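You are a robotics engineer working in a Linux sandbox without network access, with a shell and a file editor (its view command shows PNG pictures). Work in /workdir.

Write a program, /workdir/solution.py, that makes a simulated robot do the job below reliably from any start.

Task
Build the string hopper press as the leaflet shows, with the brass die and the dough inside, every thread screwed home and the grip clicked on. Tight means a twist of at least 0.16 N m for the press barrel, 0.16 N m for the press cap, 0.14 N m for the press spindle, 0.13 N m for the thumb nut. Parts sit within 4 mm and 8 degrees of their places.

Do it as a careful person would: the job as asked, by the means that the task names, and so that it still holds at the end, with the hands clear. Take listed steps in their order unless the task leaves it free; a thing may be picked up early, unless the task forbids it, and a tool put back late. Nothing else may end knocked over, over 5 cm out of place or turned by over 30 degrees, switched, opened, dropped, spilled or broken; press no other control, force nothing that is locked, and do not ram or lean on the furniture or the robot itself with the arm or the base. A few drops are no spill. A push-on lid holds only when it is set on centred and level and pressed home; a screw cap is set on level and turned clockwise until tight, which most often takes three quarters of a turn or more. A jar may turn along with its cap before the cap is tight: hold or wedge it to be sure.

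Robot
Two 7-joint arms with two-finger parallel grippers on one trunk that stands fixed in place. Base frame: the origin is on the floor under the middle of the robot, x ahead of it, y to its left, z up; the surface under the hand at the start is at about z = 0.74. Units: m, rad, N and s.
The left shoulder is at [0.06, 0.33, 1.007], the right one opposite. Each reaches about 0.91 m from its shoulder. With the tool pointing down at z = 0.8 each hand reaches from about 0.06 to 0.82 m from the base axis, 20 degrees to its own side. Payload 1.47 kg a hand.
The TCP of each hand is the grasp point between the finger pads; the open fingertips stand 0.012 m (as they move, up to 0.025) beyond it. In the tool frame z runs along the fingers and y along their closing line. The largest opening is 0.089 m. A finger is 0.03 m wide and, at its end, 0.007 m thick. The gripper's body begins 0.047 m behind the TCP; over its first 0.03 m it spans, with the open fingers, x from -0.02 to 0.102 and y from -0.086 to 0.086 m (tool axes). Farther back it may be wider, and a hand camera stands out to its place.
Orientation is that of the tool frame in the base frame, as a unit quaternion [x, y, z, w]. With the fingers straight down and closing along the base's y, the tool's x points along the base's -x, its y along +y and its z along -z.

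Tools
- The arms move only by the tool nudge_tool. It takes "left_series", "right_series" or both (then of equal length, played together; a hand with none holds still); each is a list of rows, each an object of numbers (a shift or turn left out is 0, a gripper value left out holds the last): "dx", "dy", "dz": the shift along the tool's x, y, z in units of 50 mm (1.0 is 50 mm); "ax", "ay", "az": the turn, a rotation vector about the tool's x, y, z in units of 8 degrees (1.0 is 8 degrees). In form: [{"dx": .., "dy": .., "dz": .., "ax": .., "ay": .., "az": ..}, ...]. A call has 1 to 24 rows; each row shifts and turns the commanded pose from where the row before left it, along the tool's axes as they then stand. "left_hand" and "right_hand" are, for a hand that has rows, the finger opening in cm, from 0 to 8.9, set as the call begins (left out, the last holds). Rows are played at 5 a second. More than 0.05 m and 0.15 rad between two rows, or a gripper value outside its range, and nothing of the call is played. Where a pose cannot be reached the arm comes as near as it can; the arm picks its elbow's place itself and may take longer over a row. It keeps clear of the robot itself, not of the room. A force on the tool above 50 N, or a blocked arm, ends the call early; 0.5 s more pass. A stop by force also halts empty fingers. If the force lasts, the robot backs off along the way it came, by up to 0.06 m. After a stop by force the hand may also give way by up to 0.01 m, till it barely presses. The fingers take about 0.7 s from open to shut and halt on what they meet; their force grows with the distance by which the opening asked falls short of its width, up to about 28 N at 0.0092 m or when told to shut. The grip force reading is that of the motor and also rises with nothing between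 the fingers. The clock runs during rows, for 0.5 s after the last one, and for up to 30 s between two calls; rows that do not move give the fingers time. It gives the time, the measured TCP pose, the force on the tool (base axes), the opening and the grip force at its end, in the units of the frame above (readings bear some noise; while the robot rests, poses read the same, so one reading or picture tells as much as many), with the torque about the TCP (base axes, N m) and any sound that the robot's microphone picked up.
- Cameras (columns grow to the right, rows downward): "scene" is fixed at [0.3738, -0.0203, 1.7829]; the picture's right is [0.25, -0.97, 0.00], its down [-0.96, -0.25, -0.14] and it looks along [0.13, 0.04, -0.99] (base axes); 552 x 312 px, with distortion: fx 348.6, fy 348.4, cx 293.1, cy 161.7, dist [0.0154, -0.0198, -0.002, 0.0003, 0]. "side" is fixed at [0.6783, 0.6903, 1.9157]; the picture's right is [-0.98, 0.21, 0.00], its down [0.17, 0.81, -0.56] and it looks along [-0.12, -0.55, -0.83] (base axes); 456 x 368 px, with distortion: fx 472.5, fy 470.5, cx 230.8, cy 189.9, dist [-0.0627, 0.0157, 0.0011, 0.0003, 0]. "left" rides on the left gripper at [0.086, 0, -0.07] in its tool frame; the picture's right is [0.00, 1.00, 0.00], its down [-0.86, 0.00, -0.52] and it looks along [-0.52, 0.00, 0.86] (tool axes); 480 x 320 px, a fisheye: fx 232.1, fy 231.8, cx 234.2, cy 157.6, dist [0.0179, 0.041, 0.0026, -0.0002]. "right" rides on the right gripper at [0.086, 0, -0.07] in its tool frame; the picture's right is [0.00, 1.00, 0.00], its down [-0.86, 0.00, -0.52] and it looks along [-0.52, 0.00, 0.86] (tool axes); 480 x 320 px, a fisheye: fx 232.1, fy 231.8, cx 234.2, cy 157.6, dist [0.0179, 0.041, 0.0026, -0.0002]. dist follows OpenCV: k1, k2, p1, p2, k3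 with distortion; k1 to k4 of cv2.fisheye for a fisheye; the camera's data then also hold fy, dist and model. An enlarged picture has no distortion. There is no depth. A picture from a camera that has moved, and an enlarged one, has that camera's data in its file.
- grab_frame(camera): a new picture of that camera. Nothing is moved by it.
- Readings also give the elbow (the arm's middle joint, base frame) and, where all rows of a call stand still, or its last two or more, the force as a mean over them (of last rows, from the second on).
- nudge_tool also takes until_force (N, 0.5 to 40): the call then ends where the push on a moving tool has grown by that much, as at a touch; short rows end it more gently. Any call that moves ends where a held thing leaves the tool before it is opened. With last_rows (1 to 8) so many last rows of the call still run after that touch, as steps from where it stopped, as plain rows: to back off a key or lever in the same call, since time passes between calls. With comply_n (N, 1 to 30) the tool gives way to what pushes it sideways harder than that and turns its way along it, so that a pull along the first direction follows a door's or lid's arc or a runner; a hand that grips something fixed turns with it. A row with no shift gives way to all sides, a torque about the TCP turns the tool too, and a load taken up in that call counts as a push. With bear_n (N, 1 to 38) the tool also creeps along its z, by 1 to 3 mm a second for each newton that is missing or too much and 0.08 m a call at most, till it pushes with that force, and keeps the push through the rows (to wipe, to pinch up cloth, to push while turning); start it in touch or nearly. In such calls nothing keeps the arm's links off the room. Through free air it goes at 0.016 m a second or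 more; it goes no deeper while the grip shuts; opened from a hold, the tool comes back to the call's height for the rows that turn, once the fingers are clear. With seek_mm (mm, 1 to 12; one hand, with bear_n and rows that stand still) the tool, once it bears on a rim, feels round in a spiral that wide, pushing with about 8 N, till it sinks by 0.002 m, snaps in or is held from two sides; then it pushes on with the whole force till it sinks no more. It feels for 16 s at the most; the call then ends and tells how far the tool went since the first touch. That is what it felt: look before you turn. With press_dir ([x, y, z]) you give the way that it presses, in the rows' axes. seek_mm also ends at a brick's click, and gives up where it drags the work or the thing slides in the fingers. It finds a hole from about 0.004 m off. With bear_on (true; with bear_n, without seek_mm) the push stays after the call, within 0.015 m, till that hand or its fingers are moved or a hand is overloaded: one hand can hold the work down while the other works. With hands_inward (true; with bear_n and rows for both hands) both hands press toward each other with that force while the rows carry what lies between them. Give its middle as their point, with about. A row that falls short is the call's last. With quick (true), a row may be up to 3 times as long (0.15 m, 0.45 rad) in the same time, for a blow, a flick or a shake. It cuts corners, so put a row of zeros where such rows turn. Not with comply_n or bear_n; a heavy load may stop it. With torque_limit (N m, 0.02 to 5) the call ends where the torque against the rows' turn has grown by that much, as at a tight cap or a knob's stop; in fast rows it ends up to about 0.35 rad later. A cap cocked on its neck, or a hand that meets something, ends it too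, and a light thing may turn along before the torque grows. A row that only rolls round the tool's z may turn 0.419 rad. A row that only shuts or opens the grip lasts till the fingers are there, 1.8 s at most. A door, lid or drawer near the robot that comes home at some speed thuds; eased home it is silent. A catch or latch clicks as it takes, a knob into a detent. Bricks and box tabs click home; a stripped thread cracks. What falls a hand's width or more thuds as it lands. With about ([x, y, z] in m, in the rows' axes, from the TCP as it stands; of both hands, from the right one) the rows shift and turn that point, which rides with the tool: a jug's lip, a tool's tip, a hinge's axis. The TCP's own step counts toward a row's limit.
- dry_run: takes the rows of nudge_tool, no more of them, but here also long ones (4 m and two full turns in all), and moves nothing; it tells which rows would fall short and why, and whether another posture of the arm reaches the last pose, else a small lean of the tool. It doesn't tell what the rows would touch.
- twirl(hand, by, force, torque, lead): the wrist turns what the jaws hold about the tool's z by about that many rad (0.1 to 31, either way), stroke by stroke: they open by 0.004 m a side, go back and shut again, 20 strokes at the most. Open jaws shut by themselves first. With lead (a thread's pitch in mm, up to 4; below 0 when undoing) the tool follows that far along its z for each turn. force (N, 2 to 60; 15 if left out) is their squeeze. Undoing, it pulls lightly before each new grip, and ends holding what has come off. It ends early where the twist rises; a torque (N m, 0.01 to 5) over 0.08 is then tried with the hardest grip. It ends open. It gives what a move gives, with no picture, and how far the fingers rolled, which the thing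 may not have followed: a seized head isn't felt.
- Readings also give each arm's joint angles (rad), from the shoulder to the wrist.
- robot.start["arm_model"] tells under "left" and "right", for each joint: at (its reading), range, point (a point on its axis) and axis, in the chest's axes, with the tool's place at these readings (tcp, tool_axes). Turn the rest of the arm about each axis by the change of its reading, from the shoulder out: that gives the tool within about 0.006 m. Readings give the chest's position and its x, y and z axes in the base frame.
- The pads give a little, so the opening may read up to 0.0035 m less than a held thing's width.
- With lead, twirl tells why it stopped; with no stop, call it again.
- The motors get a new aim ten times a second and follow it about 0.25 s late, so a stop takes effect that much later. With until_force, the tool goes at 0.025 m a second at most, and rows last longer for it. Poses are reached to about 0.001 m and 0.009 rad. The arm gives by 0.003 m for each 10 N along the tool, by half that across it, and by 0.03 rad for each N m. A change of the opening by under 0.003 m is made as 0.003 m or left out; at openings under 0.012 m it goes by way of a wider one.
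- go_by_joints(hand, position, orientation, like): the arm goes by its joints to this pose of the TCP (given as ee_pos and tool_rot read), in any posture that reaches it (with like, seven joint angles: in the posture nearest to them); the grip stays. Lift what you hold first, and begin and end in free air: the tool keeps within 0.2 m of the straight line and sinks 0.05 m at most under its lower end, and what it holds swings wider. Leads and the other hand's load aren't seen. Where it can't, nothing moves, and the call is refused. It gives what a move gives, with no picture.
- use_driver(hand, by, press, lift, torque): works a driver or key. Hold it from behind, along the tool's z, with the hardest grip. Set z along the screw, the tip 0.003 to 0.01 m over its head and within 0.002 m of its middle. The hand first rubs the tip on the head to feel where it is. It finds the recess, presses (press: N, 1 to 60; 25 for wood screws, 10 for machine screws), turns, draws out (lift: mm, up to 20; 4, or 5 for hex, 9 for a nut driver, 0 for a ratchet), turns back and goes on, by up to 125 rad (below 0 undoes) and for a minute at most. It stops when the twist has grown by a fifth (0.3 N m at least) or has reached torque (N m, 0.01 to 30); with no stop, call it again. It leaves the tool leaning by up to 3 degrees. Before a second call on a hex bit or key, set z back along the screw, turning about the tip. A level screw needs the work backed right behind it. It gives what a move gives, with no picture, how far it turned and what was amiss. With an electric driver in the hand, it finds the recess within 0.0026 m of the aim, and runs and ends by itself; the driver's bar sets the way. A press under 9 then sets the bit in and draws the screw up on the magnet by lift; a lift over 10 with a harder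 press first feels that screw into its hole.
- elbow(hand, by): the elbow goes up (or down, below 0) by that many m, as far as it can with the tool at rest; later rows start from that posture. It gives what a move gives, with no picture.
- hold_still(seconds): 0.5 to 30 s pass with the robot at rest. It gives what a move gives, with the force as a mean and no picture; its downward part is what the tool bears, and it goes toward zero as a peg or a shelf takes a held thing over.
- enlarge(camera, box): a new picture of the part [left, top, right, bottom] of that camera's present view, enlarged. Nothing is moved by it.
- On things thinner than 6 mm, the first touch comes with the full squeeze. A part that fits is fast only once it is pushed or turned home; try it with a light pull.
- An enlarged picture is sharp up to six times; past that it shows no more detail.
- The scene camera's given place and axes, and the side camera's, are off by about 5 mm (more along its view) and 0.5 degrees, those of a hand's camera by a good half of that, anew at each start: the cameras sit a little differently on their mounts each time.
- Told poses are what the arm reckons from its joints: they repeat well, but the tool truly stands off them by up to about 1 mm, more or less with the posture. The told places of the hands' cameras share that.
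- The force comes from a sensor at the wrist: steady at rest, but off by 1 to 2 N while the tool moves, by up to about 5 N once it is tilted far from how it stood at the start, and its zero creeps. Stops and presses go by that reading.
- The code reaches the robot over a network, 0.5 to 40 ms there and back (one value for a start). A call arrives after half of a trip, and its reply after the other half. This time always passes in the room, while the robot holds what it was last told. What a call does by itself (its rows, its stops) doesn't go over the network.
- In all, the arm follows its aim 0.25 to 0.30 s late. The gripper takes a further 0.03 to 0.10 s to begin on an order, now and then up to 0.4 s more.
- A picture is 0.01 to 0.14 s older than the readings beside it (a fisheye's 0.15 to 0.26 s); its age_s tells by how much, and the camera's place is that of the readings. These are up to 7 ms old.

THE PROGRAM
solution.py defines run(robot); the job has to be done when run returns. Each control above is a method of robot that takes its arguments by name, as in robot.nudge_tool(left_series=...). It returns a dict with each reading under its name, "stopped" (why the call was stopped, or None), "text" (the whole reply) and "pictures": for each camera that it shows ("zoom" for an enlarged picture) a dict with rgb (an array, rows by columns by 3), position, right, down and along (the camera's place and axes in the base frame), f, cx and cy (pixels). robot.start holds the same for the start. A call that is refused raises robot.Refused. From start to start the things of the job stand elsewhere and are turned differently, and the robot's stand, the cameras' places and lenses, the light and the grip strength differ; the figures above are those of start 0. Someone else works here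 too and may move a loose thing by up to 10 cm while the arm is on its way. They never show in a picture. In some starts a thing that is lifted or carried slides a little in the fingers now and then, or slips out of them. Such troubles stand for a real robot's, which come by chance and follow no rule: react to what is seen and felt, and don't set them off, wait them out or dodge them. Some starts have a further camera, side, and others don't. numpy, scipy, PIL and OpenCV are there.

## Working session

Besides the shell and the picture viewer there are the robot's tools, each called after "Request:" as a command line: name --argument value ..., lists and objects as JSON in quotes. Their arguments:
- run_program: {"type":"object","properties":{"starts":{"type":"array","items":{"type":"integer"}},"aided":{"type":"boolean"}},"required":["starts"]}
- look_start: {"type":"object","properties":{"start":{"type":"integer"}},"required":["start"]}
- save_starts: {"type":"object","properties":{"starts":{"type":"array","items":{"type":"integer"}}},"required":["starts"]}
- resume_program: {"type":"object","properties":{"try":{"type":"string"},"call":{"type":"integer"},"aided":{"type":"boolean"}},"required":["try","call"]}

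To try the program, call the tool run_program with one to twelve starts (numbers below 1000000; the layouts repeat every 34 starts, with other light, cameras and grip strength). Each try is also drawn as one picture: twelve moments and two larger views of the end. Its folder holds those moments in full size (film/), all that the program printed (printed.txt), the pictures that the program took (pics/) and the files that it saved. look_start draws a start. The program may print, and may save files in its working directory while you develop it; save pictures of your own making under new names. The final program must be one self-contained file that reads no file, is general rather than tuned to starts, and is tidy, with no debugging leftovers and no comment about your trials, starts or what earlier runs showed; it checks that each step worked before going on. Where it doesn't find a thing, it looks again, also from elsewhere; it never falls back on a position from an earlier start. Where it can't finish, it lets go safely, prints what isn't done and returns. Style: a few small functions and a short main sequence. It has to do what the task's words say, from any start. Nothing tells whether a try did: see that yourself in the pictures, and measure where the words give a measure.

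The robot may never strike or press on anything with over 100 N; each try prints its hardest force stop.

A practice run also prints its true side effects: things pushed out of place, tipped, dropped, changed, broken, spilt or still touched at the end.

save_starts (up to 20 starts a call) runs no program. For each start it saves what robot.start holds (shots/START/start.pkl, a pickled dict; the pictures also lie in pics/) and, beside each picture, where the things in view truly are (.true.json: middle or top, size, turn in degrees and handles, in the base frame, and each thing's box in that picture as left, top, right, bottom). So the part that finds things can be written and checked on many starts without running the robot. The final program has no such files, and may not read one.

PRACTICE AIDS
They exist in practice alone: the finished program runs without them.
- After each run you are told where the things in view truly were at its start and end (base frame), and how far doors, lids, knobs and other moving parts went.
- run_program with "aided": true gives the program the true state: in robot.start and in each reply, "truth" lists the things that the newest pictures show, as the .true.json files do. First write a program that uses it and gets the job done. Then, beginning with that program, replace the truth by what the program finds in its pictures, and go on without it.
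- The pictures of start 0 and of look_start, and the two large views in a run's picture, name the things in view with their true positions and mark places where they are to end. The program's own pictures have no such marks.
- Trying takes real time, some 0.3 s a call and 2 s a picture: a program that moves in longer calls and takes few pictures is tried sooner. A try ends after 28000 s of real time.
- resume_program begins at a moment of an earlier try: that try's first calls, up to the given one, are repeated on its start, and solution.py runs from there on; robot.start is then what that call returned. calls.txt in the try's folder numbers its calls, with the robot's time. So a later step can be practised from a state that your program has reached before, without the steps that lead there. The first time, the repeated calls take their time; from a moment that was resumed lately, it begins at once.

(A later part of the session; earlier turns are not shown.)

```bash
cd /workdir; cat dev/endtest.py; cat dev/hook.py; tail -30 runs/063_start123/printed.txt | cut -c1-200; tail -25 runs/063_start123/calls.txt | cut -c1-260
```

```text
_run2=run
def run(robot):
    _run2(robot); cell=_CELL[0]
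    if GRIP not in cell.mounted: return
    def yaws():
        t={x['name']:x for x in robot.grab_frame(camera='scene')['truth']}
        return [t.get(n,{}).get('yaw') for n in ('press barrel','press cap','press spindle','thumb nut')]
    band=NUT.bands[0]
    arm,hold=from_above(cell,NUT,pose((band.low+1.5)*MM*Z+fingertip(2*band.radius*MM)*Z,frame(-Z,X)),2*band.radius*MM)
    y0=yaws(); approach(arm,hold); held=0
    for T in (0.14,0.17,0.20,0.23,0.26):
        arm.stay(3,opening=0); arm.stay(3); t0=arm.tool; f=arm.read('grip_force')
        st=arm.play([t0@pose(axes=turn(-Z*0.006*k)) for k in range(1,25)],torque_limit=T)
        arm.stay(3,opening=hold.opening)
        if not st: break
        held=T
    back_off(arm); arm.park(); _print('UNDO held',held,'grip',f,y0,'->',yaws())


# ---- dev hooks
import pickle, time, traceback, os
np.set_printoptions(precision=1, suppress=True, linewidth=200)
_CELL=[None]; _REC=[]; _LOG=open('log.txt','w')
def log(*a):
    print(f"[{_CELL[0].reading['t']:.0f}s #{_CELL[0].n}]",*a,file=_LOG,flush=True)
_print=print; _TB=[]
def print(*a,**k):
    if 'file' not in k and __import__('sys').exc_info()[0] not in (None,Trouble): a=(*a,traceback.format_exc()[-700:]) if not _TB else a; _TB.append(1)
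    if 'file' not in k and _CELL[0]: log('PRINT',*a,[round(x.opening*1000,1) for x in _CELL[0].arms]); a=(f"[{_CELL[0].reading['t']:.0f}s #{_CELL[0].n}]",*a)
    _print(*a,**k)
_ci=Cell.__init__
def _init(s,r): s.n=0; s.truth={}; _CELL[0]=s; _ci(s,r)
Cell.__init__=_init
_cc=Cell.call
def _call(s,c,**a):
    s.n+=1
    try: r=_cc(s,c,**a)
    except s.robot.Refused as e: log('refused',c,str(e)[:150]); raise
    for t in r.get('truth',[]): s.truth[t['name']]=t
    if r.get('stopped'): log('  stop',c,r['stopped'][:60] if 'as was asked' in r['stopped'] else r['stopped'][:150])
    if 'seek_mm' in a: log('  seek',[l for l in r['text'].splitlines() if 'touch' in l])
    x=[l for l in r['text'].splitlines() if 'heard' in l or (c=='twirl' and ('rolled' in l or 'stopped' in l))]
    if x: log('  ',x)
    if c=='enlarge': s.last=r['pictures']['zoom']['rgb']
    return r
Cell.call=_call
_look=Arm.look; _RGB={}
def _l(s,*a):
    v=_look(s,*a); v.colours=v.colours.view(_Tag); v.colours.png=cv2.imencode('.png',s.cell.last)[1]; return v
class _Tag(np.ndarray):
    def __array_wrap__(s,o,*a,**k): return np.asarray(o)
    def __getitem__(s,k): return np.asarray(s)[k]
Arm.look=_l
def _d(w): return f"{w[:3,3]*1000} tilt {angle_between(w[:3,2],Z)/DEG:.1f} yaw {np.arctan2(w[1,0],w[0,0])/DEG:.0f}"
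_TN={'brass die':'brass die','barrel':'press barrel','dough':'rice dough roll','piston':'press piston','cap':'press cap','spindle':'press spindle','crank':'press crank','thumb nut':'thumb nut','grip':'crank grip','stand':'press stand'}
def _err(thing,w):
    t=_CELL[0].truth.get(_TN.get(thing.name))
    if not t or 'centre' not in t: return ''
    return f"ERR {(apply(w,thing.middle)-np.array(t['centre']))*1000}"
_fs=fit
def _keep(tag,thing,guess,where,score,views):
    _REC.append(dict(tag=tag,n=_CELL[0].n,thing=thing.name,guess=guess,where=where,score=score,truth=_CELL[0].truth.get(_TN.get(thing.name)),
      places={t.name:w for t,w in views[0].places.items()},
      views=[dict(jpg=v.colours.png,corr=v.lens.correction,board=v.lens.board_colour,told=v.told,focus=v.focus,centre=v.centre,tool=v.hand[1],opening=round(2000*v.hand[0].solids[0].high[1]*-1)) for v in views]))
_fit=fit; _depth=[0]
def fit(thing,where,views,*a,**k):
    s,w=_fit(thing,where,views,*a,**k); who=traceback.extract_stack(limit=2)[0].name
    if who=='<genexpr>' and traceback.extract_stack(limit=3)[0].name=='measure_load': _ALT.append((s,w,views))
    if traceback.extract_stack(limit=2)[0].name=='find_stand': _FS.append(f'{s:.2f}@{(w[:2,3]*1000).round()}')
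    if who in ('approach','measure_load','measure_press','calibrate'):
        log(f'  fit {who} {thing.name} {s:.2f} moved',(apply(w,thing.middle)-apply(where,thing.middle))*1000,'turned',where[:3,:3]@turn_between(where,w)/DEG,_err(thing,w)); _keep(who,thing,where,w,s,views)
    if who=='sightings' and thing in _CELL[0].places and _CELL[0].on_press(thing): _UP.append((s,thing,w,views,where))
    return s,w
_UP=[]; _ALT=[]; _FS=[]
_ml=measure_load
def _m(arm):
    _ALT.clear(); p=arm.load.part; h=arm.held
    _ml(arm); s,w,v=[a for a in _ALT if np.allclose(a[1],arm.held)][0]
    log(f'  fit measure_load {p.name} {s:.2f} moved',(apply(w,p.middle)-apply(h,p.middle))*1000,'turned',h[:3,:3]@turn_between(h,w)/DEG,_err(p,w),'truth tilt',_CELL[0].truth.get(_TN[p.name],{}).get('tilt')); _keep('measure_load',p,h,w,s,v)
measure_load=_m
_cand=candidates
def candidates(thing,views,places,count,expected=()):
    c=_cand(thing,views,places,count,expected)
    if count!=4 and len(expected):
        b=max(c,key=first); log('  seen',thing.name,[round(float(x[0]),2) for x in c],_d(b[2]),'moved',(apply(b[2],thing.middle)-apply(expected[0],thing.middle))*1000,_err(thing,b[2])); _keep('inspect',thing,expected[0],b[2],b[0],views)
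    elif c:
        b=max(c,key=first); _SUR.append(f'{thing.name[-5:]} {b[0]:.2f} {_err(thing,b[2])[4:]}')
        if thing is not STAR_DIE and _CELL[0].truth and norm(np.array(_CELL[0].truth.get(_TN[thing.name],{}).get('centre',[0,0,0]))-apply(b[2],thing.middle))>0.015: _keep('survey',thing,b[2],b[2],b[0],views)
    return c
_SUR=[]
def _sur(r,*a):
    s='; '.join(_SUR)+' FOUND '+str([t.name for t in r]); _SUR.clear(); return s
def _wrap(name,show=None):
    f=globals()[name]
    def g(*a,**k):
        t=time.process_time(); 
        if not show: log(name,*[x.name for x in a if hasattr(x,'name')])
        r=f(*a,**k)
        if show: log(name,*[x.name for x in a if hasattr(x,'name')],show(r,*a),f'cpu {time.process_time()-t:.0f}')
        return r
    globals()[name]=g
def _h(r,arm,part):
    if r[1] is None: return 'none'
    g=r[1].grip; t=arm.cell.places[part]@g
    return f"cost {r[0]:.1f} w {r[1].width*1000:.0f}/{r[1].opening*1000:.0f} lean {angle_between(t[:3,2],-Z)/DEG:.0f} slant {angle_between(g[:3,2],-Z)/DEG:.0f} tip {apply(g,fingertip(r[1].width)*Z)*1000}"
for n in ('mount','set_down','set_on','screw','click','survey','clear_hands'): _wrap(n)
_wrap('plan_hold',_h); _wrap('plan_rest',lambda r,a:_d(r)); _wrap('plan_seat',lambda r,a,h:None if r is None else _d(r))
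_wrap('lower',lambda r,a,g:f"{r} off {(a.held-g)[:3,3]*1000} force {a.read('contact_force')}")
_wrap('grasp',lambda r,a,h:f"w {a.opening*1000:.1f} f {a.read('grip_force')}")
_wrap('recognise',_sur)
_wrap('find_stand',lambda r,*a:(' '.join(_FS),_FS.clear())[0]+_err(STAND,r))
_insp=inspect
def inspect(arm,thing):
    _UP.clear()
    try: _insp(arm,thing)
    finally:
        if _UP: s,t,w,v,g=max(_UP,key=first); log('  upright',t.name,f'{s:.2f}',_d(w),_err(t,w)); _keep('upright',t,g,w,s,v) if thing in _CELL[0].mounted else None
_run=run
def run(robot):
    try: _run(robot)
    finally:
        pickle.dump(_REC,open('rec.pkl','wb')); log('end','splits',_SPL[0]//2,'MB',__import__('resource').getrusage(0).ru_maxrss//1000,[t.name for t in _CELL[0].mounted][2:])
_sw=Arm.swing
def _s(s,j,splits=3):
    a=s.joints; _sw(s,j,splits)
    if splits==2 and _SPL[0]==0: pass
    if splits<3: _SPL[0]+=1
    if np.abs(s.joints-j).max()>0.3: log('  ODD posture',s.name,splits,'from',a.round(2).tolist(),'asked',j.round(2).tolist(),'got',s.joints.round(2).tolist())
_SPL=[0]; Arm.swing=_s
[733s #317] Trouble: stopped in row 5 (right hand): the held thing left the tool; the commanded pose is now the measured one
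Traceback (most recent call last):
  File "solution.py", line 1767, in run
    arm,hold=from_above(cell,NUT,pose((band.low+1.5)*MM*Z+fingertip(2*band.radius*MM)*Z,frame(-Z,X)),2*band.radius*MM)
             ~~~~~~~~~~^^^^^^^^^^^^^^^^^^^^^^^^^^^^^^^^^^^^^^^^^^^^^^^^^^^^^^^^^^^^^^^^^^^^^^^^^^^^^^^^^^^^^^^^^^^^^^^
  File "solution.py", line 1499, in from_above
    raise Trouble(f"the {part.name} is out of reach")
<run_path>.Trouble: the thumb nut is out of reach
478 1147.0 s nudge_tool
479 1148.7 s go_by_joints
480 1150.3 s nudge_tool
481 1153.0 s nudge_tool
482 1153.9 s nudge_tool
483 1155.2 s nudge_tool
484 1156.5 s go_by_joints
485 1157.8 s nudge_tool
486 1157.8 s enlarge
487 1159.7 s go_by_joints
488 1161.3 s go_by_joints
489 1162.2 s go_by_joints
490 1162.9 s nudge_tool
491 1162.9 s enlarge
492 1164.7 s nudge_tool
493 1167.8 s go_by_joints
494 1169.2 s go_by_joints
495 1170.0 s nudge_tool
496 1170.0 s enlarge
497 1171.0 s nudge_tool
498 1173.3 s nudge_tool
499 1184.7 s twirl
500 1196.3 s twirl
501 1199.1 s nudge_tool
502 1201.3 s go_by_joints
```

```bash
cd /workdir; cat src/40_plan.py; cat src/15_things.py
```

```text
# ---------------------------------------------------------------- choosing how to hold a part

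STANDOFF, LIFT = 0.05, 0.05
SLANTS = pose(axes=turn(np.arange(-75, 76, 5)[:, None] * DEG * Y) @ frame(-Z, X))


def backed(tools, distance):
    return tools @ pose(-distance * Z)


@cache
def pinches(part, band):
    """Tool poses, in the part's frame, that pinch it at this band; how insecure each is; and the cost
    of setting the part down from it."""
    tip, step = fingertip(2 * band.radius * MM), max((band.high - band.low) / 20, 1) * MM
    line = spaced(np.array([band.x, 0, band.low]) * MM, np.array([band.x, 0, band.high]) * MM, step / 2)
    centre = pose(line.mean(axis=0), turn(Z * 90 * DEG * band.lengthwise))
    slants = pose(axes=turn(np.arange(-180, 180, 15)[:, None] * DEG * Y) @ frame(-Z, X))
    offsets = np.array(list(itertools.product(range(-28, 29, 4), [0], range(-20, 24)))) * step
    grips = (centre @ slants[:, None] @ pose(offsets - tip * Z)).reshape(-1, 4, 4)
    local = apply(inverse(grips), line)
    depth = tip - local[..., 2]
    touching = (np.abs(local[..., 0]) < 14 * MM) & (depth > 0) & (depth < 26 * MM)
    count, deepest = touching.sum(axis=1) + 1e-9, (depth * touching).max(axis=1) + 1e-9
    contact, aside = touching @ line / count[:, None], np.abs(np.sum(local[..., 0] * touching, axis=1)) / count
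    shallow = (5 * MM / deepest)**2 + np.clip(10 * MM - deepest, 0, 3 * MM) / (4 * MM)
    costs = (10 * MM / (count * step))**2 + shallow + norm(contact - part.middle) / 0.05 + aside / 0.025
    hand, points, _ = hand_shape(round(2 * band.radius + 3))
    for back in (0, 10 * MM, 20 * MM):
        grips, costs = grips[costs < 5], costs[costs < 5]
        gaps = np.minimum(hand.distance(apply(inverse(backed(grips, back)), part.skin)).min(axis=1),
                          part.distance(apply(backed(grips, back), points[points[:, 2] > tip - 0.04])).min(axis=1))
        costs[gaps < 1.1 * MM] = np.inf
    grips, costs = grips[costs < 5], costs[costs < 5]
    turns = centre @ spins(2 if part.folds == 1 else 24) @ inverse(centre)
    resting = resting_costs(part, grips, 2 * band.radius * MM)[0].min(axis=1)
    return (turns[:, None] @ grips).reshape(-1, 4, 4), *np.tile([costs, resting], len(turns))


def resting_costs(part, grips, width):
    """For each grip and each of the tool's slants: the cost of setting the part down so, which is
    least for its best way of resting, and the height from which it has to be let go."""
    _, points, margins = hand_shape(round(width / MM))
    ups = SLANTS[:, 2, :3]
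    underside = (apply(inverse(grips), part.skin) @ ups.T).min(axis=1)
    drops = np.maximum(underside - (points @ ups.T - margins[:, None]).min(axis=0) + 2.5 * MM, 0)
    up = (grips[:, :3, :3] @ ups.T).swapaxes(1, 2)[:, :, None]
    off = angle_between(up, part.rests[:, 2]) if part.folds == 1 else np.abs(angle_between(up, Z) - part.tilts)
    topples = angle_between(up[:, :, 0], Z) > part.tilts[part.tilts < 100 * DEG].max() + 10 * DEG
    costs = off[..., 0] / (18 * DEG) + off.min(axis=-1) / (8 * DEG) + 12 * topples
    return costs + drops / (3 * MM) + lean_costs(SLANTS, 77) / 2, drops


def awkwardness(arm, tools):
    """Roughly how hard each of many poses is to reach."""
    keys = np.round(tools[:, :3] * [20, 20, 20, 40]).reshape(-1, 12)
    _, samples, kinds = np.unique(keys, axis=0, return_index=True, return_inverse=True)
    return arm.solve(tools[samples])[1][kinds]


def choose(arm, tools, costs, width, opening, things):
    """The cost and number of the pose to which the open hand can best come, there to shut to this
    width and lift. The cost is infinite if there is none."""
    order, corners = np.flatnonzero(np.isfinite(costs)), hand_shape(round(width / MM))[0].hull
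    order = np.concatenate([chunk[distance_to(things, apply(tools[chunk], corners), 2 * MM).min(axis=1) > MM]
                            for chunk in np.array_split(order, len(order) // 2000 + 1)])
    bounds = costs[order] + awkwardness(arm, tools[order])
    order, bounds, best = order[np.argsort(bounds)], np.sort(bounds), (np.inf, None)
    for start in range(0, min(np.isfinite(bounds).sum(), 6000), 60):
        if bounds[start] > best[0] - 0.3:
            break
        chunk = order[start:start + 60]
        joints, awkward = arm.solve(tools[chunk])
        for aloof in (backed(tools[chunk], STANDOFF), shifted(tools[chunk], LIFT * Z)):
            awkward = np.maximum(awkward, arm.solve(aloof, joints)[1])
        room = np.min([arm.room(joints, gape, things, tools=poses) for gape, poses in (
            (width, tools[chunk]), (opening, tools[chunk]), (opening, backed(tools[chunk], 0.015)),
            (opening, backed(tools[chunk], STANDOFF)), (width, shifted(tools[chunk], 0.02 * Z)))], axis=0)
        awkward += 0.15 * np.abs(joints - arm.joints).max(axis=1)
        totals = costs[chunk] + awkward + np.where(room > MM, (2 * MM / np.maximum(room, MM))**2, np.inf)
        best = min(best, (totals.min(), chunk[totals.argmin()]), key=first)
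    return best


def lean_costs(tools, most):
    lean = angle_between(tools[..., :3, 2], -Z)
    return np.where(lean < most * DEG, (lean / (45 * DEG))**2, np.inf)


def seat(cell, part, height):
    """The pose of the part on the press, with its underside at that height in mm."""
    below = cell.places[part.onto]
    spot = apply(below, np.array([PIN, 0, 20]) * MM) if part is GRIP else below[:3, 3]
    return pose([*spot[:2], cell.places[STAND][2, 3] + height * MM], frame(Z, below[:3, 0]))


def seats(cell, part):
    """The turns in which the part can be set on, and what speaks against each."""
    poses = seat(cell, part, part.sunk) @ spins(4 if part is CRANK else 12)
    return poses, (1 + poses[:, 0, 0]) * (part is CRANK)


def mounting_costs(part, grips, width):
    """How hard it is to set the part on with these grips; the camera has to look down on it."""
    lowest = (grips[..., 2, :3] @ hand_shape(round(width / MM))[0].hull[:32].T).min(axis=-1) + grips[..., 2, 3]
    sight = angle_between(grips[..., :3, :3] @ [-0.77, 0, 0.63], -Z)
    return np.where((lowest > (part.free + 1.2) * MM) & (sight < 70 * DEG), lean_costs(grips, 77), np.inf)


def onward_costs(arm, part, grips, width):
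    """What it takes to carry the part to the press and set it on, from each of these grips."""
    costs = mounting_costs(part, grips, width)
    direct = np.isfinite(costs)
    poses, against = seats(arm.cell, part)
    costs[direct] += np.min([awkwardness(arm, shifted(where, LIFT * Z) @ grips[direct]) + cost
                             for where, cost in zip(poses, against)], axis=0)
    return costs


def plan_hold(arm, part):
    """The cost of the best way to pick the part up, and that way."""
    where, best = arm.cell.places[part], (np.inf, None)
    level = np.eye(4) if part.folds == 1 else inverse(where) @ pose(where[:3, 3], frame(where[:3, 2], Z + 0.01 * X))
    for (gap, tight), (rank, band) in itertools.product(((12, 0), (7, 2.5)), enumerate(part.bands)):
        width = 2 * band.radius * MM
        grips, costs, resting = pinches(part, band)
        grips = level @ grips
        costs = costs + lean_costs(where @ grips, 62) + 1.5 * rank + tight
        grips, costs, resting = (values[costs < best[0]] for values in (grips, costs, resting))
        if part is not STAND:
            costs = costs + np.minimum(onward_costs(arm, part, grips, width), 6 + resting)
        opening, costs = min(width + gap * MM, WIDE), np.where(costs < best[0], costs, np.inf)
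        cost, k = choose(arm, where @ grips, costs, width, opening, arm.cell.all_but(part))
        if cost < best[0]:
            best = cost, Hold(part, grips[k], width, opening)
    return best


def plan_seat(arm, hold):
    """The pose in which to set the part on the press, if it can be as it is held."""
    part, grip, width, opening = hold
    poses, against = seats(arm.cell, part)
    ways = against + mounting_costs(replace(part, free=part.free - 2), grip, width)
    cost, k = choose(arm, shifted(poses @ grip, 2 * MM * Z), ways, width, opening, arm.cell.all_but(part))
    return poses[k] if np.isfinite(cost) else None


def free_spot(arm, radius):
    """A level place with room round it, near the hand and in reach of both arms."""
    cell, ring = arm.cell, circle(radius + 0.015, 0, radius)
    spots = np.array(list(itertools.product(np.arange(0.3, 0.7, 0.02), np.arange(-0.45, 0.45, 0.02), [BOARD_TOP])))
    heights = np.array([[floor(cell.places, spot + offset) for offset in ring] for spot in spots])
    crowding = np.maximum(radius + 0.07 - distance_to(cell.all_but(TABLE, BOARD), spots + 0.01 * Z, 0.2), 0)
    strain = sum(np.maximum(np.abs(norm((spots - each.shoulder)[:, :2]) - 0.5) - 0.1, 0) for each in cell.arms)
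    costs = np.ptp(heights, axis=1) * 200 + crowding * 20 + strain * 3 + norm(spots - arm.tool[:3, 3])
    return np.r_[spots[costs.argmin(), :2], heights[costs.argmin()].max()]


def plan_rest(arm):
    """The pose in which to set the load down: as near to its best way of resting as can be."""
    part, grip, width, opening = arm.load
    costs, drops = (np.tile(values[0], 12) for values in resting_costs(part, grip[None], width))
    axes = (spins(12)[:, None] @ SLANTS @ inverse(grip)).reshape(-1, 4, 4)[:, :3, :3]
    poses = shifted(part.resting(axes, free_spot(arm, part.radius)), drops[:, None] * Z)
    cost, k = choose(arm, poses @ grip, costs, width, opening, arm.cell.places)
    if np.isinf(cost):
        raise Trouble(f"no place to set the {part.name} down")
    return poses[k]


def plan_slide(cell):
    """The shift on the board that brings the stand best into reach: of one arm at least, and above all of
    the right one. It is zero if there is little to gain."""
    stand = cell.places[STAND][:3, 3]
    shifts = np.array(list(itertools.product(range(-30, 11), range(-30, 31), [0]))) * 5 * MM
    spots = (stand + shifts) * (X + Y)
    left, right = (norm(spots - arm.shoulder * (X + Y)) for arm in cell.arms)
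    beyond = np.maximum([left - 0.66, right - 0.625, np.minimum(left, right) - 0.625], 0)
    costs = np.dot([4, 6, 16], beyond) + norm(shifts) + 0.09 * shifts.any(axis=1)
    paths = stand + shifts[:, None] * np.linspace(0, 1, 16)[:, None] + 5 * MM * Z
    room = distance_to(cell.all_but(TABLE, BOARD, STAND, LEGS), paths, 0.1)
    feet = apply(inverse(cell.places[BOARD]), spots + TABLE_TOP * Z)[:, None] + circle(0.065, 0.005, 0.03)
    free = (room.min(axis=1) >= min(0.088, room[0, 0] - MM)) & (BOARD.distance(feet).max(axis=1) < MM)
    return shifts[np.argmin(np.where(free | ~shifts.any(axis=1), costs, np.inf))]


# ---------------------------------------------------------------- the things of the job (mm, upright)

class Band(NamedTuple):
    """A cylinder at which a part can be pinched; it may stand off the part's origin along x, and be
    pinched along x instead of y."""
    radius: float
    low: float
    high: float
    x: float = 0
    lengthwise: bool = False


@dataclass(eq=False)
class Part(Thing):
    """A part that goes onto another. Its underside meets the press at the height entry over the stand's
    foot, is lowered in the fingers to sunk, comes to rest at seat and ends at home. Meanwhile the
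    fingers have to stay above its own height free. A thread is done up with so much twist (N m)."""
    bands: list = ()
    onto: Thing = None
    entry: float = 0
    sunk: float = 0
    seat: float = 0
    home: float = 0
    free: float = -4
    pitch: float = 0
    twist: float = 0


def tilts(*degrees):
    return [(angle, 0) for angle in degrees]


TABLE = Thing("table", "wood", [Block((-2000, 2000), (-2000, 2000), (-40, 0))])
BOARD = Thing("board", "wood", [Block((-150, 150), (-300, 300), (0, 10))])
SOCKET = Thing("board's socket", "wood", [Lathed((6.5, 0), (22, 0), (22, 24), (6.5, 24), (6.5, 0), at=(85, -150, 10))])
WALLS = Thing("walls and shelf", "pale", [Block((-900, 900), (side * 790, side * 900), (0, 2000)) for side in (-1, 1)]
              + [Block((370, 900), (-900, 900), (0, 2000)), Block((160, 900), (-900, 900), (590, 2000))])
LEAFLET = Thing("leaflet", "pale", [Block((0, 100), (-212, 212), (0, 305))])
STAND = Part("stand", "iron", [
    Lathed((0, 0), (80, 0), (80, 6.3), (0, 6.3)),
    Lathed((20.3, 67), (40, 67), (40, 80), (24.3, 80), (24.3, 92), (20.3, 92), (20.3, 67))],
    bands=[Band(24.3, 80, 92)])
LEGS = Thing("stand's legs", "iron", [Lathed((0, 6), (75, 6), (75, 48), (46, 77), (0, 77))])
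STAR_DIE = Thing("star die", "pale", [Lathed((0, 0), (19, 0), (19, 6.3), (23.7, 6.3), (23.7, 14), (0, 14))])

DIE = Part("brass die", "brass", STAR_DIE.solids,
           leans=tilts(0, 25, 50, 72, 155, 180), bands=[Band(23.8, 6.3, 14), Band(19, 0, 6)],
           onto=STAND, entry=92, sunk=88, seat=86, home=86, free=2.5)
BARREL = Part("barrel", "brass", [
    Lathed((24.6, 0), (28.5, 0), (28.5, 18.8), (24.4, 25.2), (24.4, 85),
           (21.2, 85), (21.2, 20), (24.6, 20), (24.6, 0))],
    leans=tilts(0, 94, 180), bands=[Band(24.4, 26, 85), Band(28.6, 0, 18)],
    onto=DIE, entry=100, sunk=86.5, seat=86.5, home=80, pitch=1.5, twist=0.23)
DOUGH = Part("dough", "pale", [Lathed((0, 0), (17, 0), (19.8, 3), (19.8, 41), (17, 44), (0, 44))],
             leans=tilts(0, 20, 90), bands=[Band(19.8, 3, 41)],
             onto=BARREL, entry=165, sunk=145, seat=100, home=100, free=20)
PISTON = Part("piston", "brass", [Lathed((0, 0), (20.5, 0), (20.5, 5.7), (6.9, 5.7), (6.9, 19.4), (0, 19.4))],
              leans=tilts(0, 25, 50, 68, 133, 180), bands=[Band(7, 6, 19.4), Band(20.5, 0, 5.7)],
              onto=BARREL, entry=165, sunk=157, seat=144, home=144, free=8)
CAP = Part("cap", "brass", [
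    Lathed((24.6, 0), (28, 0), (28, 17), (13.4, 17), (12, 19.8), (12, 33.6),
           (5.1, 33.6), (5.1, 12), (24.6, 12), (24.6, 0))],
    leans=tilts(0, 25, 45, 90, 135, 180), bands=[Band(11.8, 19.5, 33), Band(28.6, 0, 17)],
    onto=BARREL, entry=165, sunk=159, seat=159, home=153, pitch=2, twist=0.23)
SPINDLE = Part("spindle", "pale", [
    Lathed((0, 1), (5.7, 1), (5.7, 40), (11.8, 40), (11.8, 52), (0, 52)), Block((-4.5, 4.5), (-4.5, 4.5), (52, 63.3)),
    Lathed((0, 63.3), (2.7, 63.3), (2.7, 74.3), (0, 74.3))],
    leans=tilts(80, 66, 105, 0), folds=4, bands=[Band(12.2, 40, 52), Band(5.7, 1, 40), Band(2.9, 63.3, 74.3)],
    onto=CAP, entry=187, sunk=177, seat=177, home=165, free=10, pitch=3, twist=0.21)
PIN = 58  # the crank's pin, from its hub
CRANK = Part("crank", "brass", [
    Lathed((0, 0), (10.4, 0), (10.4, 12), (0, 12)), Block((9, 50), (-5.2, 5.2), (0, 8)),
    Lathed((0, 0), (9.4, 0), (9.4, 8), (3.8, 8), (3.8, 23), (0, 23), at=(PIN, 0, 0))],
    marks=[Block((-5.2, 5.2), (-5.2, 5.2), (11, 12))],
    leans=[*tilts(0, 25, -25, 45, -45, 90, -90), (0, 15), (0, -15), (0, 35), (0, -35), (180, -10)], folds=1,
    bands=[Band(10.4, 0, 12), Band(38.9, 0, 8, x=28.5, lengthwise=True)],
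    onto=SPINDLE, entry=240.5, sunk=217, seat=217, home=217, free=0)
NUT = Part("thumb nut", "brass", [
    Lathed((0, 10), (3.2, 10), (3.2, 0.3), (9.8, 0.3), (10.8, 1.6), (10.8, 11.5), (8.1, 16.5), (0, 17.6))],
    leans=tilts(0, 25, 90, 155, 180), bands=[Band(10.8, 1, 11.5)],
    onto=SPINDLE, entry=240.5, sunk=235, seat=235, home=229, pitch=1, twist=0.19)
GRIP = Part("grip", "red", [
    Lathed((0, 16), (4.2, 16), (4.2, 1), (9.4, 1), (10.4, 7), (11.1, 25.4), (9.3, 33), (0, 33))],
    leans=tilts(0, 70, 88, 110, 180), bands=[Band(11.2, 8, 27)],
    onto=CRANK, entry=241, sunk=228, seat=226, home=225, free=0)
PARTS = (DIE, BARREL, DOUGH, PISTON, CAP, SPINDLE, CRANK, NUT, GRIP)
LOOSE = (*PARTS, STAR_DIE)


def fingertip(opening):
    """How far the fingertips stand beyond the TCP."""
    return np.sqrt(0.055**2 - (opening / 2 - 0.0089)**2) - 0.030


@cache
def hand_shape(opening):
    """The gripper at an opening in whole mm, in the tool's frame, and the points that stand for it."""
    tip, half = fingertip(opening * MM) / MM, opening / 2
    fingers, bulk = [], [Block((-22, 22), (-52, 52), (-80, -44))]
    for side in (-1, 1):
        fingers += [Block((-15.5, 15.5), (side * half, side * (half + 7)), (tip - 10, tip)),
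                    Block((-15.5, 15.5), (side * half, side * (half + 13)), (tip - 38, tip - 10))]
        bulk += [Block((-16, 16), (side * (half + 6), side * (half + 22)), (tip - 52, tip - 38)),
                 Block((-8, 8), (side * (half + 15), side * (55 + 0.35 * opening)), (-75, -30))]
    behind = [Block((-58, 37), (-45, 45), (-150, -80)), Block((40, 104), (-20, 20), (-105, -50))]
    fine = np.vstack([block.skin(5.3 * MM) for block in fingers])
    coarse = np.vstack([block.skin(17 * MM) for block in bulk + behind])
    margins = np.r_[np.zeros(len(fine)), np.full(len(coarse), 5 * MM)]
    return Thing("hand", "iron", fingers + bulk), np.vstack([fine, coarse]), margins
```

```bash
cd /workdir; cat src/30_arm.py; cat src/00_head.py
```

```text
# ---------------------------------------------------------------- the arms

PARKED = np.array([-0.5, -0.6, 0, 2.0, 0, 1.7, 0])
WIDE = 0.088


class Hold(NamedTuple):
    """A way to hold a part: the tool's pose in the part's frame, the width that is pinched, and the
    opening with which the fingers come and go."""
    part: Part
    grip: np.ndarray
    width: float
    opening: float


class Cell:
    """The robot's last reading, what it has heard, where the things were last seen, which of them
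    belong to the press by now, and where a close look did not find a thing."""

    def __init__(self, robot):
        self.robot, self.reading, self.heard = robot, robot.start, ""
        self.places = {TABLE: pose(TABLE_TOP * Z)}
        self.mounted, self.refuted = [STAND, LEGS], []
        self.chance = np.random.default_rng(0)
        self.arms = [Arm(self, "left"), Arm(self, "right")]

    def call(self, control, **arguments):
        reply = getattr(self.robot, control)(**arguments)
        self.reading = {**self.reading, **reply}
        self.heard += " ".join(line for line in reply["text"].splitlines() if "heard" in line)
        return reply

    def all_but(self, *things):
        return {thing: where for thing, where in self.places.items() if thing not in things}

    def on_press(self, thing):
        known = thing in PARTS and thing in self.places
        return thing in self.mounted or known and apply(self.places[thing], thing.middle)[2] > BOARD_TOP + 0.07

    def arms_for(self, point):
        """Both arms, the nearer one first."""
        return sorted(self.arms, key=lambda arm: norm(arm.shoulder - point))


def check(stopped):
    """Hands on why a move was stopped, provided that such a stop was asked for."""
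    if stopped and "as was asked" not in stopped:
        raise Trouble(stopped)
    return stopped


def camera_pose(picture):
    axes = np.column_stack([picture["right"], picture["down"], picture["along"]])
    return pose(picture["position"], Rotation.from_matrix(axes).as_matrix())


class Arm:
    """One arm with its hand, the hand's camera, and its load (a Hold) if it has one. It is in the clear
    from the end of a travel till it moves in on something."""

    def __init__(self, cell, name):
        self.cell, self.name, self.load, self.in_the_clear = cell, name, None, True
        model = cell.reading["arm_model"][name]
        chest = pose(cell.reading["chest position"], np.transpose(cell.reading["chest axes"]))
        self.zero, self.limits = np.array(model["at"]), np.array(model["range"]).T
        self.pivots, self.axles = apply(chest, np.array(model["point"])), unit(model["axis"] @ chest[:3, :3].T)
        self.home = chest @ pose(model["tcp"], Rotation.from_matrix(np.transpose(model["tool_axes"])).as_matrix())
        self.shoulder = self.pivots[1]
        self.fisheye, self.lens = cell.reading["pictures"][name], Lens()
        self.camera = inverse(self.tool) @ camera_pose(self.fisheye)

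    @property
    def other(self):
        return next(arm for arm in self.cell.arms if arm is not self)

    def read(self, key):
        return np.array(self.cell.reading[f"{self.name}_{key}"])

    @property
    def tool(self):
        return pose(self.read("ee_pos"), Rotation.from_quat(self.read("tool_rot")).as_matrix())

    @property
    def opening(self):
        return float(self.read("gripper_width"))

    @property
    def joints(self):
        return self.read("joint angles")

    @property
    def loaded(self):
        """Whether the load is still felt in the fingers."""
        return self.load is not None and self.opening > 2.5 * MM and self.read("grip_force") > 0.5

    @property
    def held(self):
        """The load's pose."""
        return self.tool @ inverse(self.load.grip)

    def forward(self, joints):
        """The tool's poses, and the joints' places and axes, for rows of joint angles."""
        axes, shift, pivots, axles = np.tile(np.eye(3), (len(joints), 1, 1)), 0, [], []
        for pivot, axle, angles in zip(self.pivots, self.axles, (joints - self.zero).T):
            pivots.append(axes @ pivot + shift)
            axles.append(axes @ axle)
            axes = axes @ turn(angles[:, None] * axle)
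            shift = pivots[-1] - axes @ pivot
        return pose(shift, axes) @ self.home, np.stack(pivots, axis=1), np.stack(axles, axis=1)

    def solve(self, goals, seed=None):
        """Joint angles for a stack of poses, elbow up, and how awkward they are (infinite: out of reach)."""
        joints = np.tile([0, 0.2, 0, 1.6, 0, 1.2, 0.0], (len(goals), 1)) if seed is None else seed.copy()
        if seed is None:
            wrists = goals[:, :3, 3] - 0.25 * goals[:, :3, 2] - self.shoulder
            joints[:, 0] = np.arctan2(wrists[:, 1], wrists[:, 0]) * self.axles[0, 2]
            tools, _, axles = self.forward(joints)
            joints[:, 6] = turn_between(tools, goals)[:, 2] * np.sum(axles[:, 6] * tools[:, :3, 2], axis=1)
        for _ in range(24):
            tools, pivots, axles = self.forward(joints)
            twist = (tools[:, :3, :3] @ turn_between(tools, goals)[..., None])[..., 0]
            error = np.hstack([goals[:, :3, 3] - tools[:, :3, 3], twist / 4])[..., None]
            effect = np.concatenate([np.cross(axles, tools[:, None, :3, 3] - pivots), axles / 4], axis=2)
            effect[:, 2] = 0
            step = (effect @ np.linalg.solve(effect.swapaxes(1, 2) @ effect + 4e-4 * np.eye(6), error))[..., 0]
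            joints += step / np.maximum(1, np.abs(step).max(axis=1, keepdims=True) / 0.4)
        joints = (joints + np.pi) % (2 * np.pi) - np.pi
        base, elbow, wrist = joints[:, [0, 3, 5]].T
        slack = np.min([*(joints - self.limits[0]).T, *(self.limits[1] - joints).T,
                        1.7 - np.abs(base), elbow - 0.4, 2.9 - elbow, np.abs(wrist) - 0.15, wrist + 0.85], axis=0)
        reached = (norm(error[..., 0]) < MM) & (slack > 0.1)
        return joints, np.where(reached, 0.1 / np.maximum(slack, 0.1), np.inf)

    def limbs(self, joints):
        """Balls that stand for the forearm, the wrist's joint and the housing behind the hand."""
        tools, pivots, axles = self.forward(joints)
        wrist, across = pivots[:, 5], axles[:, 5] * (1 if self.name == "right" else -1)
        along = axles[:, 4] * np.sum(axles[:, 4] * (pivots[:, 3] - wrist), axis=1, keepdims=True)
        housing = apply(tools, np.outer([-0.17, -0.21, -0.25], Z)).swapaxes(0, 1)
        forearm = [wrist + share * along for share in (0.4, 0.55, 0.7, 0.85, 1)]
        joint = [wrist + share * along + side * across for share, side in ((0, 0.03), (0, -0.05), (0.2, -0.05))]
        balls = [*forearm, *joint, (wrist + housing[-1]) / 2 + 0.015 * across, *housing]
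        return np.stack(balls, axis=1), np.repeat([0.065, 0.054, 0.05], [5, 3, 4])

    def room(self, joints, opening, things, load=None, tools=None, thin=1):
        """For rows of joint angles: how far the arm, the hand and its load keep from these things
        and from the other arm."""
        _, points, margins = hand_shape(round(opening / MM))
        points, margins = points[::thin], margins[::thin]
        if load:
            points = np.vstack([points, apply(inverse(load.grip), load.part.skin)])
            margins = np.pad(margins, (0, len(points) - len(margins)))
        points = apply(self.forward(joints)[0] if tools is None else tools, points)
        balls, radii = self.limbs(joints)
        others = np.vstack([self.other.limbs(self.other.joints[None])[0][0], apply(self.other.tool, -0.06 * Z)])
        apart = norm(np.concatenate([balls, points[:, ::40]], axis=1)[:, :, None] - others).min(axis=(1, 2)) - 0.15
        return np.min([(distance_to(things, points, 0.03) - margins).min(axis=1), apart,
                       (distance_to(things, balls, 0.1) - radii).min(axis=1)], axis=0)

    def play(self, poses, opening=None, **options):
        """Moves the tool through these poses, one a row. Gives the reason if that ended early."""
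        poses = np.array([self.tool, *poses])
        steps = inverse(poses[:-1]) @ poses[1:]
        values = np.hstack([steps[:, :3, 3] / 0.05, turn_between(poses[:-1], poses[1:]) / (8 * DEG)])
        rows = [dict(zip(("dx", "dy", "dz", "ax", "ay", "az"), row)) for row in values.tolist()]
        if opening is not None:
            options[self.name + "_hand"] = float(opening * 100)
        for start in range(0, len(rows), 24):
            options[self.name + "_series"] = rows[start:start + 24]
            stopped = self.cell.call("nudge_tool", **options)["stopped"]
            if stopped:
                return stopped

    def line(self, goal, step=0.03, **options):
        """Moves straight to the goal. With options such as until_force the move may end early."""
        start, vector, self.in_the_clear = self.tool, turn_between(self.tool, goal), False
        count = int(max(norm(goal[:3, 3] - start[:3, 3]) / step, norm(vector) / 0.14)) + 1
        shares = np.arange(1, count + 1)[:, None] / count
        stopped = self.play(pose(start[:3, 3] + shares * (goal - start)[:3, 3], start[:3, :3] @ turn(shares * vector)),
                            **options)
        return check(stopped)

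    def stay(self, rows=1, **options):
        return self.play([self.tool] * rows, **options)

    def swing(self, joints, splits=3):
        """Goes straight in joint space. The robot's own control keeps to that way only if the tool neither
        dips nor strays far on it; otherwise it is gone in halves, or at last row by row."""
        tools = self.forward(np.linspace(self.joints, joints, 12))[0]
        way, turn_to = tools[:, :3, 3], Rotation.from_matrix(tools[-1, :3, :3]).as_quat()
        if norm(way - np.linspace(way[0], way[-1], 12)).max() < 0.18 and way[:, 2].min() > way[[0, -1], 2].min() - 0.04:
            with suppress(self.cell.robot.Refused):
                return check(self.cell.call("go_by_joints", hand=self.name, position=way[-1].tolist(),
                                            orientation=turn_to.tolist(), like=joints.tolist())["stopped"])
        if splits and np.abs(joints - self.joints).max() > 0.6:
            self.swing((self.joints + joints) / 2, splits - 1)
            self.swing(joints, splits - 1)
        else:
            check(self.play(self.forward(spaced(self.joints, joints, 0.05)[1:])[0]))

    def detours(self, joints):
        """No detour, or one by a posture above this one, drawn back toward the shoulder."""
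        tool = self.forward(joints[None])[0][0]
        back = unit((self.shoulder - tool[:3, 3]) * (X + Y))
        goals = shifted(tool, np.array([(0.06, 0.01), (0.13, 0.05), (0.22, 0.12), (0.03, 0.12)]) @ [Z, back])
        found, costs = self.solve(goals, np.tile(joints * [1, 1, 0, 1, 1, 1, 1], (len(goals), 1)))
        return [[]] + [[posture] for posture in found[np.isfinite(costs)]]

    def travel(self, joints):
        """Goes to these joint angles by the shortest way that keeps well clear of everything, or else by
        the widest. Near its ends a way may be as narrow as they are."""
        ways = itertools.product(self.detours(self.joints), ([], [PARKED]), self.detours(joints))
        routes = [np.array([self.joints, *up, *via, *down, joints]) for up, via, down in ways]
        best = (-np.inf, None)
        for route in sorted(routes, key=lambda route: norm(np.diff(route[:, :4], axis=0)).sum() + 0.1 * len(route)):
            path = np.vstack([spaced(a, b, 0.04) for a, b in zip(route, route[1:])])
            room = self.room(path, self.opening, self.cell.places, self.load, thin=3)
            widening = np.arange(len(path)) * MM
            wanted = np.minimum(room[0] + widening, room[-1] + widening[::-1]).clip(max=20 * MM)
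            if room.min() > min(room[0], room[-1], 10 * MM) - MM:
                best = max(best, ((room - wanted).min(), route), key=first)
            if best[0] > -MM:
                break
        if best[1] is None:
            raise Trouble(f"no free way for the {self.name} arm")
        for posture in best[1][1:]:
            self.swing(posture)
        self.in_the_clear = True

    def go(self, goals, costs=0):
        """Travels to the easiest of these poses that is free and lies under nothing."""
        self.other.park()
        joints, awkward = self.solve(goals)
        raised = self.solve(shifted(goals, 0.03 * Z), joints)[0]
        costs = costs + awkward + 0.15 * np.abs(joints - self.joints).max(axis=1)
        for k in np.argsort(costs)[:np.isfinite(costs).sum()]:
            room = self.room(np.array([joints[k], raised[k]]), self.opening, self.cell.places, self.load, thin=3)
            if room.min() > 15 * MM:
                return self.travel(joints[k])
        raise Trouble(f"no free pose for the {self.name} arm")

    def park(self):
        if np.abs(self.joints - PARKED).max() > 0.3:
            self.travel(PARKED)

    def look(self, point, radius):
        """An enlarged picture of what lies within that radius of the point."""
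        ray = apply(inverse(self.tool @ self.camera @ self.lens.correction), point)
        off, fisheye = angle_between(ray, Z), self.fisheye
        bent = off * np.polyval([*fisheye["dist"][::-1], 1], off**2)
        middle = unit(ray[:2]) * bent * fisheye["f"] + [fisheye["cx"], fisheye["cy"]]
        half = np.clip(np.arctan(radius / norm(ray)) * fisheye["f"], 27, 150)
        middle = np.clip(middle, half, np.array(fisheye["rgb"].shape[1::-1]) - half)
        reply = self.cell.call("enlarge", camera=self.name, box=[int(v) for v in (*middle - half, *middle + half)])
        picture = reply["pictures"]["zoom"]
        told = pose(apply(self.tool, self.camera[:3, 3]), camera_pose(picture)[:3, :3])
        return View(colours(picture["rgb"]), self.lens, told, picture["f"],
                    np.array([picture["cx"], picture["cy"]]), (hand_shape(round(self.opening / MM))[0], self.tool),
                    {**self.cell.places, self.load.part: self.held} if self.load else self.cell.places)

    def look_from(self, point, radius, offsets, costs=0):
        """Looks at the point from the easiest of these offsets, with the hand wide open."""
        cameras = np.array([pose(point + offset, frame(-offset)) for offset in offsets])[:, None] @ spins(12)
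        self.go(cameras.reshape(-1, 4, 4) @ inverse(self.camera), np.repeat(costs + np.zeros(len(offsets)), 12))
        self.stay(opening=WIDE)
        return self.look(point, radius)
"""Builds the string hopper press.

The hand cameras find each thing by fitting its known shape to their pictures. The heavy stand is
slid into reach of both arms. Each part is picked (and set down again if it needs turning over),
measured in the fingers, set on by feel, screwed or clicked home, and checked by sight.
"""
import itertools
from contextlib import suppress
from dataclasses import dataclass, field, replace
from functools import cache, cached_property
from operator import itemgetter
from typing import NamedTuple

import cv2
import numpy as np
from scipy import ndimage
from scipy.spatial.transform import Rotation

MM = 0.001
DEG = np.pi / 180
X, Y, Z = np.eye(3)
TABLE_TOP, BOARD_TOP = 0.74, 0.75
first = itemgetter(0)


class Trouble(Exception):
    """A step that did not work."""


# ---------------------------------------------------------------- poses (4 x 4 matrices, or stacks of them)

def norm(vectors):
    return np.sqrt(np.einsum("...i,...i", vectors, vectors))


def unit(vectors):
    return vectors / (norm(vectors)[..., None] + 1e-12)


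def turn(vectors):
    return Rotation.from_rotvec(vectors).as_matrix()


def pose(place=(0, 0, 0), axes=np.eye(3)):
    result = np.zeros(np.broadcast_shapes(np.shape(place)[:-1], np.shape(axes)[:-2]) + (4, 4))
    result[..., :3, :3], result[..., :3, 3], result[..., 3, 3] = axes, place, 1
    return result


def frame(z, x=(0.8, 0.6, 0.01)):
    """Axes with this z and, as nearly as can be, this x."""
    y = unit(np.cross(z, x))
    return np.column_stack([np.cross(y, unit(z)), y, unit(z)])


def heading(angles):
    return np.stack([np.cos(angles), np.sin(angles), np.zeros_like(angles)], axis=-1)


def spins(count):
    """Turns about z, evenly spaced."""
    return pose(axes=turn(np.arange(count)[:, None] * Z * 2 * np.pi / count))


def apply(matrix, points):
    if matrix.ndim == 2:
        return points @ matrix[:3, :3].T + matrix[:3, 3]
    return points @ matrix[..., :3, :3].swapaxes(-1, -2) + matrix[..., None, :3, 3]


def inverse(matrix):
    return np.linalg.inv(matrix)


def shifted(matrix, shift):
    return pose(shift) @ matrix


def turned(matrix, vector, about):
    return pose(about, turn(vector)) @ shifted(matrix, -about)


def angle_between(a, b):
    return np.arccos(np.clip(np.sum(unit(a) * unit(b), axis=-1), -1, 1))


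def turn_between(a, b):
    """The rotation vector, in the axes of pose a, that leads to pose b."""
    return Rotation.from_matrix(a[..., :3, :3].swapaxes(-1, -2) @ b[..., :3, :3]).as_rotvec()


def spaced(a, b, step):
    """Points from a to b, at most step apart."""
    return np.linspace(a, b, int(np.ceil(np.linalg.norm(np.subtract(b, a)) / step)) + 1)
```

```bash
cd /workdir; grep -n "mount piston" runs/063_start119/log.txt; awk '/mount piston/{f=1} f' runs/063_start119/log.txt | cut -c1-200 | head -50
```

```text
76:[442s #213] mount piston
95:[544s #274] mount piston
107:[633s #325] mount piston
119:[718s #376] mount piston
131:[807s #427] mount piston
143:[906s #478] mount piston
155:[992s #529] mount piston
167:[1077s #580] mount piston
179:[1164s #631] mount piston
191:[1250s #682] mount piston
203:[1358s #733] mount piston
215:[1479s #784] mount piston
[442s #213] mount piston
[448s #219]   seen piston [1.04, 1.03, 0.14, 0.57, 0.4, 1.03, 0.82, 1.04, 1.04, 1.04, 0.8, 0.8, 0.8] [734.9 127.1 750.8] tilt 0.1 yaw -2 moved [-0.5 -1.4  0. ] ERR [-0.1 -1.   0.5]
[448s #219] plan_hold left piston cost 2.2 w 14/26 lean 15 slant 15 tip [10.8  5.5 13.9] cpu 3
[448s #219] plan_seat left [630.8 -67.5 906.5] tilt 0.0 yaw -29 cpu 0
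[456s #223]   fit approach piston 1.01 moved [ 0.3 -0.1 -0. ] turned [-0.  0. -0.] ERR [ 0.2 -1.   0.4]
[460s #226] grasp left w 14.0 f 28.0 cpu 0
[462s #227] plan_seat left [630.8 -67.5 906.5] tilt 0.0 yaw -29 cpu 0
[462s #227] set_on left
[463s #228]   stop go_by_joints stopped (left hand): the held thing left the tool; the commanded pose is now the measured one
[463s #228] PRINT Trouble: stopped (left hand): the held thing left the tool; the commanded pose is now the measured one [0.0, 87.6]
[463s #228] clear_hands
[466s #229]    ['heard: thud, thud']
[468s #230] survey
[481s #240] find_stand 0.93@[632. -67.] 0.93@[632. -67.] 0.94@[632. -67.]ERR [ 0.9  0.2 -0.5] cpu 1
[481s #240] recognise iston 0.58 [ 1497.3 -1526.    760.6]; cap 1.09 [ 0.6  0.2 -1.3]; indle 0.85 [0.9 0.5 1.2]; crank 0.97 [ 1.9 -1.   6.5]; b nut 0.87 [ 0.8  0.1 -0.6]; grip 0.80 [0.3 0.2 1.8]; r di
[504s #250] recognise iston 0.17 [ 1603.5 -1318.5   749.4]; grip 0.83 [-0.5  1.1  0.6]; r die 0.89  FOUND ['star die', 'grip'] cpu 4
[517s #257] recognise iston 0.13 [ 1588.  -1342.8   747. ]; r die 0.90  FOUND ['star die'] cpu 3
[532s #267] recognise iston 0.18 [ 1479.  -1524.1   753.4]; r die 0.90  FOUND ['star die'] cpu 4
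[544s #274] recognise iston 0.02 [ 1491.7 -1519.7   761.4]; r die 0.90  FOUND ['star die'] cpu 4
[544s #274] mount piston
[556s #280]   seen piston [-0.14, 0.27] [626.3 -66.3 918.9] tilt 165.2 yaw 30 moved [-2.2  0.4  6.4] ERR [ 1490.6 -1280.1   897.5]
[556s #280]   upright piston -0.08 [631.6 -68.  893.1] tilt 0.0 yaw 31 ERR [ 1493.6 -1281.    890.8]
[556s #280] PRINT Trouble: the piston is not where it was [88.4, 87.6]
[556s #280] clear_hands
[559s #281] survey
[570s #291] find_stand 0.93@[632. -67.] 0.93@[632. -67.] 0.94@[632. -67.]ERR [ 0.9  0.2 -0.5] cpu 1
[570s #291] recognise iston 0.56 [ 1497.5 -1526.    760.6]; cap 1.10 [ 0.6  0.3 -1.3]; indle 0.85 [0.2 0.7 2.3]; crank 0.94 [3.  1.7 6.6]; b nut 0.85 [ 0.8  0.4 -0.1]; grip 0.81 [0.8 0.3 1.7]; r die 0
[594s #301] recognise iston 0.17 [ 1586.9 -1339.8   751.3]; r die 0.88  FOUND ['star die'] cpu 2
[605s #308] recognise iston 0.15 [ 1502.9 -1478.8   754.9]; r die 0.89  FOUND ['star die'] cpu 3
[620s #318] recognise iston 0.13 [ 1587.8 -1341.1   750.1]; r die 0.89  FOUND ['star die'] cpu 4
[633s #325] recognise iston 0.13 [ 1587.8 -1341.1   750.1]; r die 0.89  FOUND ['star die'] cpu 4
[633s #325] mount piston
[644s #331]   seen piston [-0.18, 0.27] [626.3 -66.  919.6] tilt 164.4 yaw 32 moved [-2.1  0.7  7.1] ERR [ 1490.8 -1279.8   898.2]
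[644s #331]   upright piston -0.08 [631.6 -67.8 893.4] tilt 0.0 yaw 31 ERR [ 1493.6 -1280.8   891.1]
[644s #331] PRINT Trouble: the piston is not where it was [88.4, 87.6]
[644s #331] clear_hands
[647s #332] survey
[658s #342] find_stand 0.93@[632. -67.] 0.93@[632. -67.] 0.94@[632. -67.]ERR [ 0.8  0.4 -0.5] cpu 1
[658s #342] recognise iston 0.58 [ 1486.3 -1521.9   760.6]; cap 1.09 [ 0.7  0.4 -2. ]; indle 0.85 [-0.1  0.8  2.7]; crank 0.96 [ 1.4 -0.2  5.7]; b nut 0.87 [ 0.9  0.2 -1.6]; grip 0.81 [1.  0.2 1.6]; r
[682s #352] recognise iston 0.18 [ 1603.2 -1318.7   750.2]; r die 0.90  FOUND ['star die'] cpu 2
[692s #359] recognise iston 0.14 [ 1588.  -1341.5   748. ]; r die 0.90  FOUND ['star die'] cpu 3
[707s #369] recognise iston 0.13 [ 1588.  -1341.5   747.7]; r die 0.90  FOUND ['star die'] cpu 4
[718s #376] recognise iston 0.13 [ 1588.  -1341.5   747.7]; r die 0.90  FOUND ['star die'] cpu 4
[718s #376] mount piston
[728s #382]   seen piston [-0.17, 0.3] [635.3 -65.1 919.2] tilt 170.7 yaw 29 moved [3.1 1.8 6.4] ERR [ 1495.9 -1278.8   897.6]
[728s #382]   upright piston -0.08 [631.5 -67.8 893.7] tilt 0.0 yaw 31 ERR [ 1493.5 -1280.8   891.4]
[728s #382] PRINT Trouble: the piston is not where it was [88.4, 87.6]
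[728s #382] clear_hands
[730s #383] survey
[743s #393] find_stand 0.93@[632. -66.] 0.93@[632. -66.] 0.94@[632. -66.]ERR [ 0.9  0.7 -0.5] cpu 1
```

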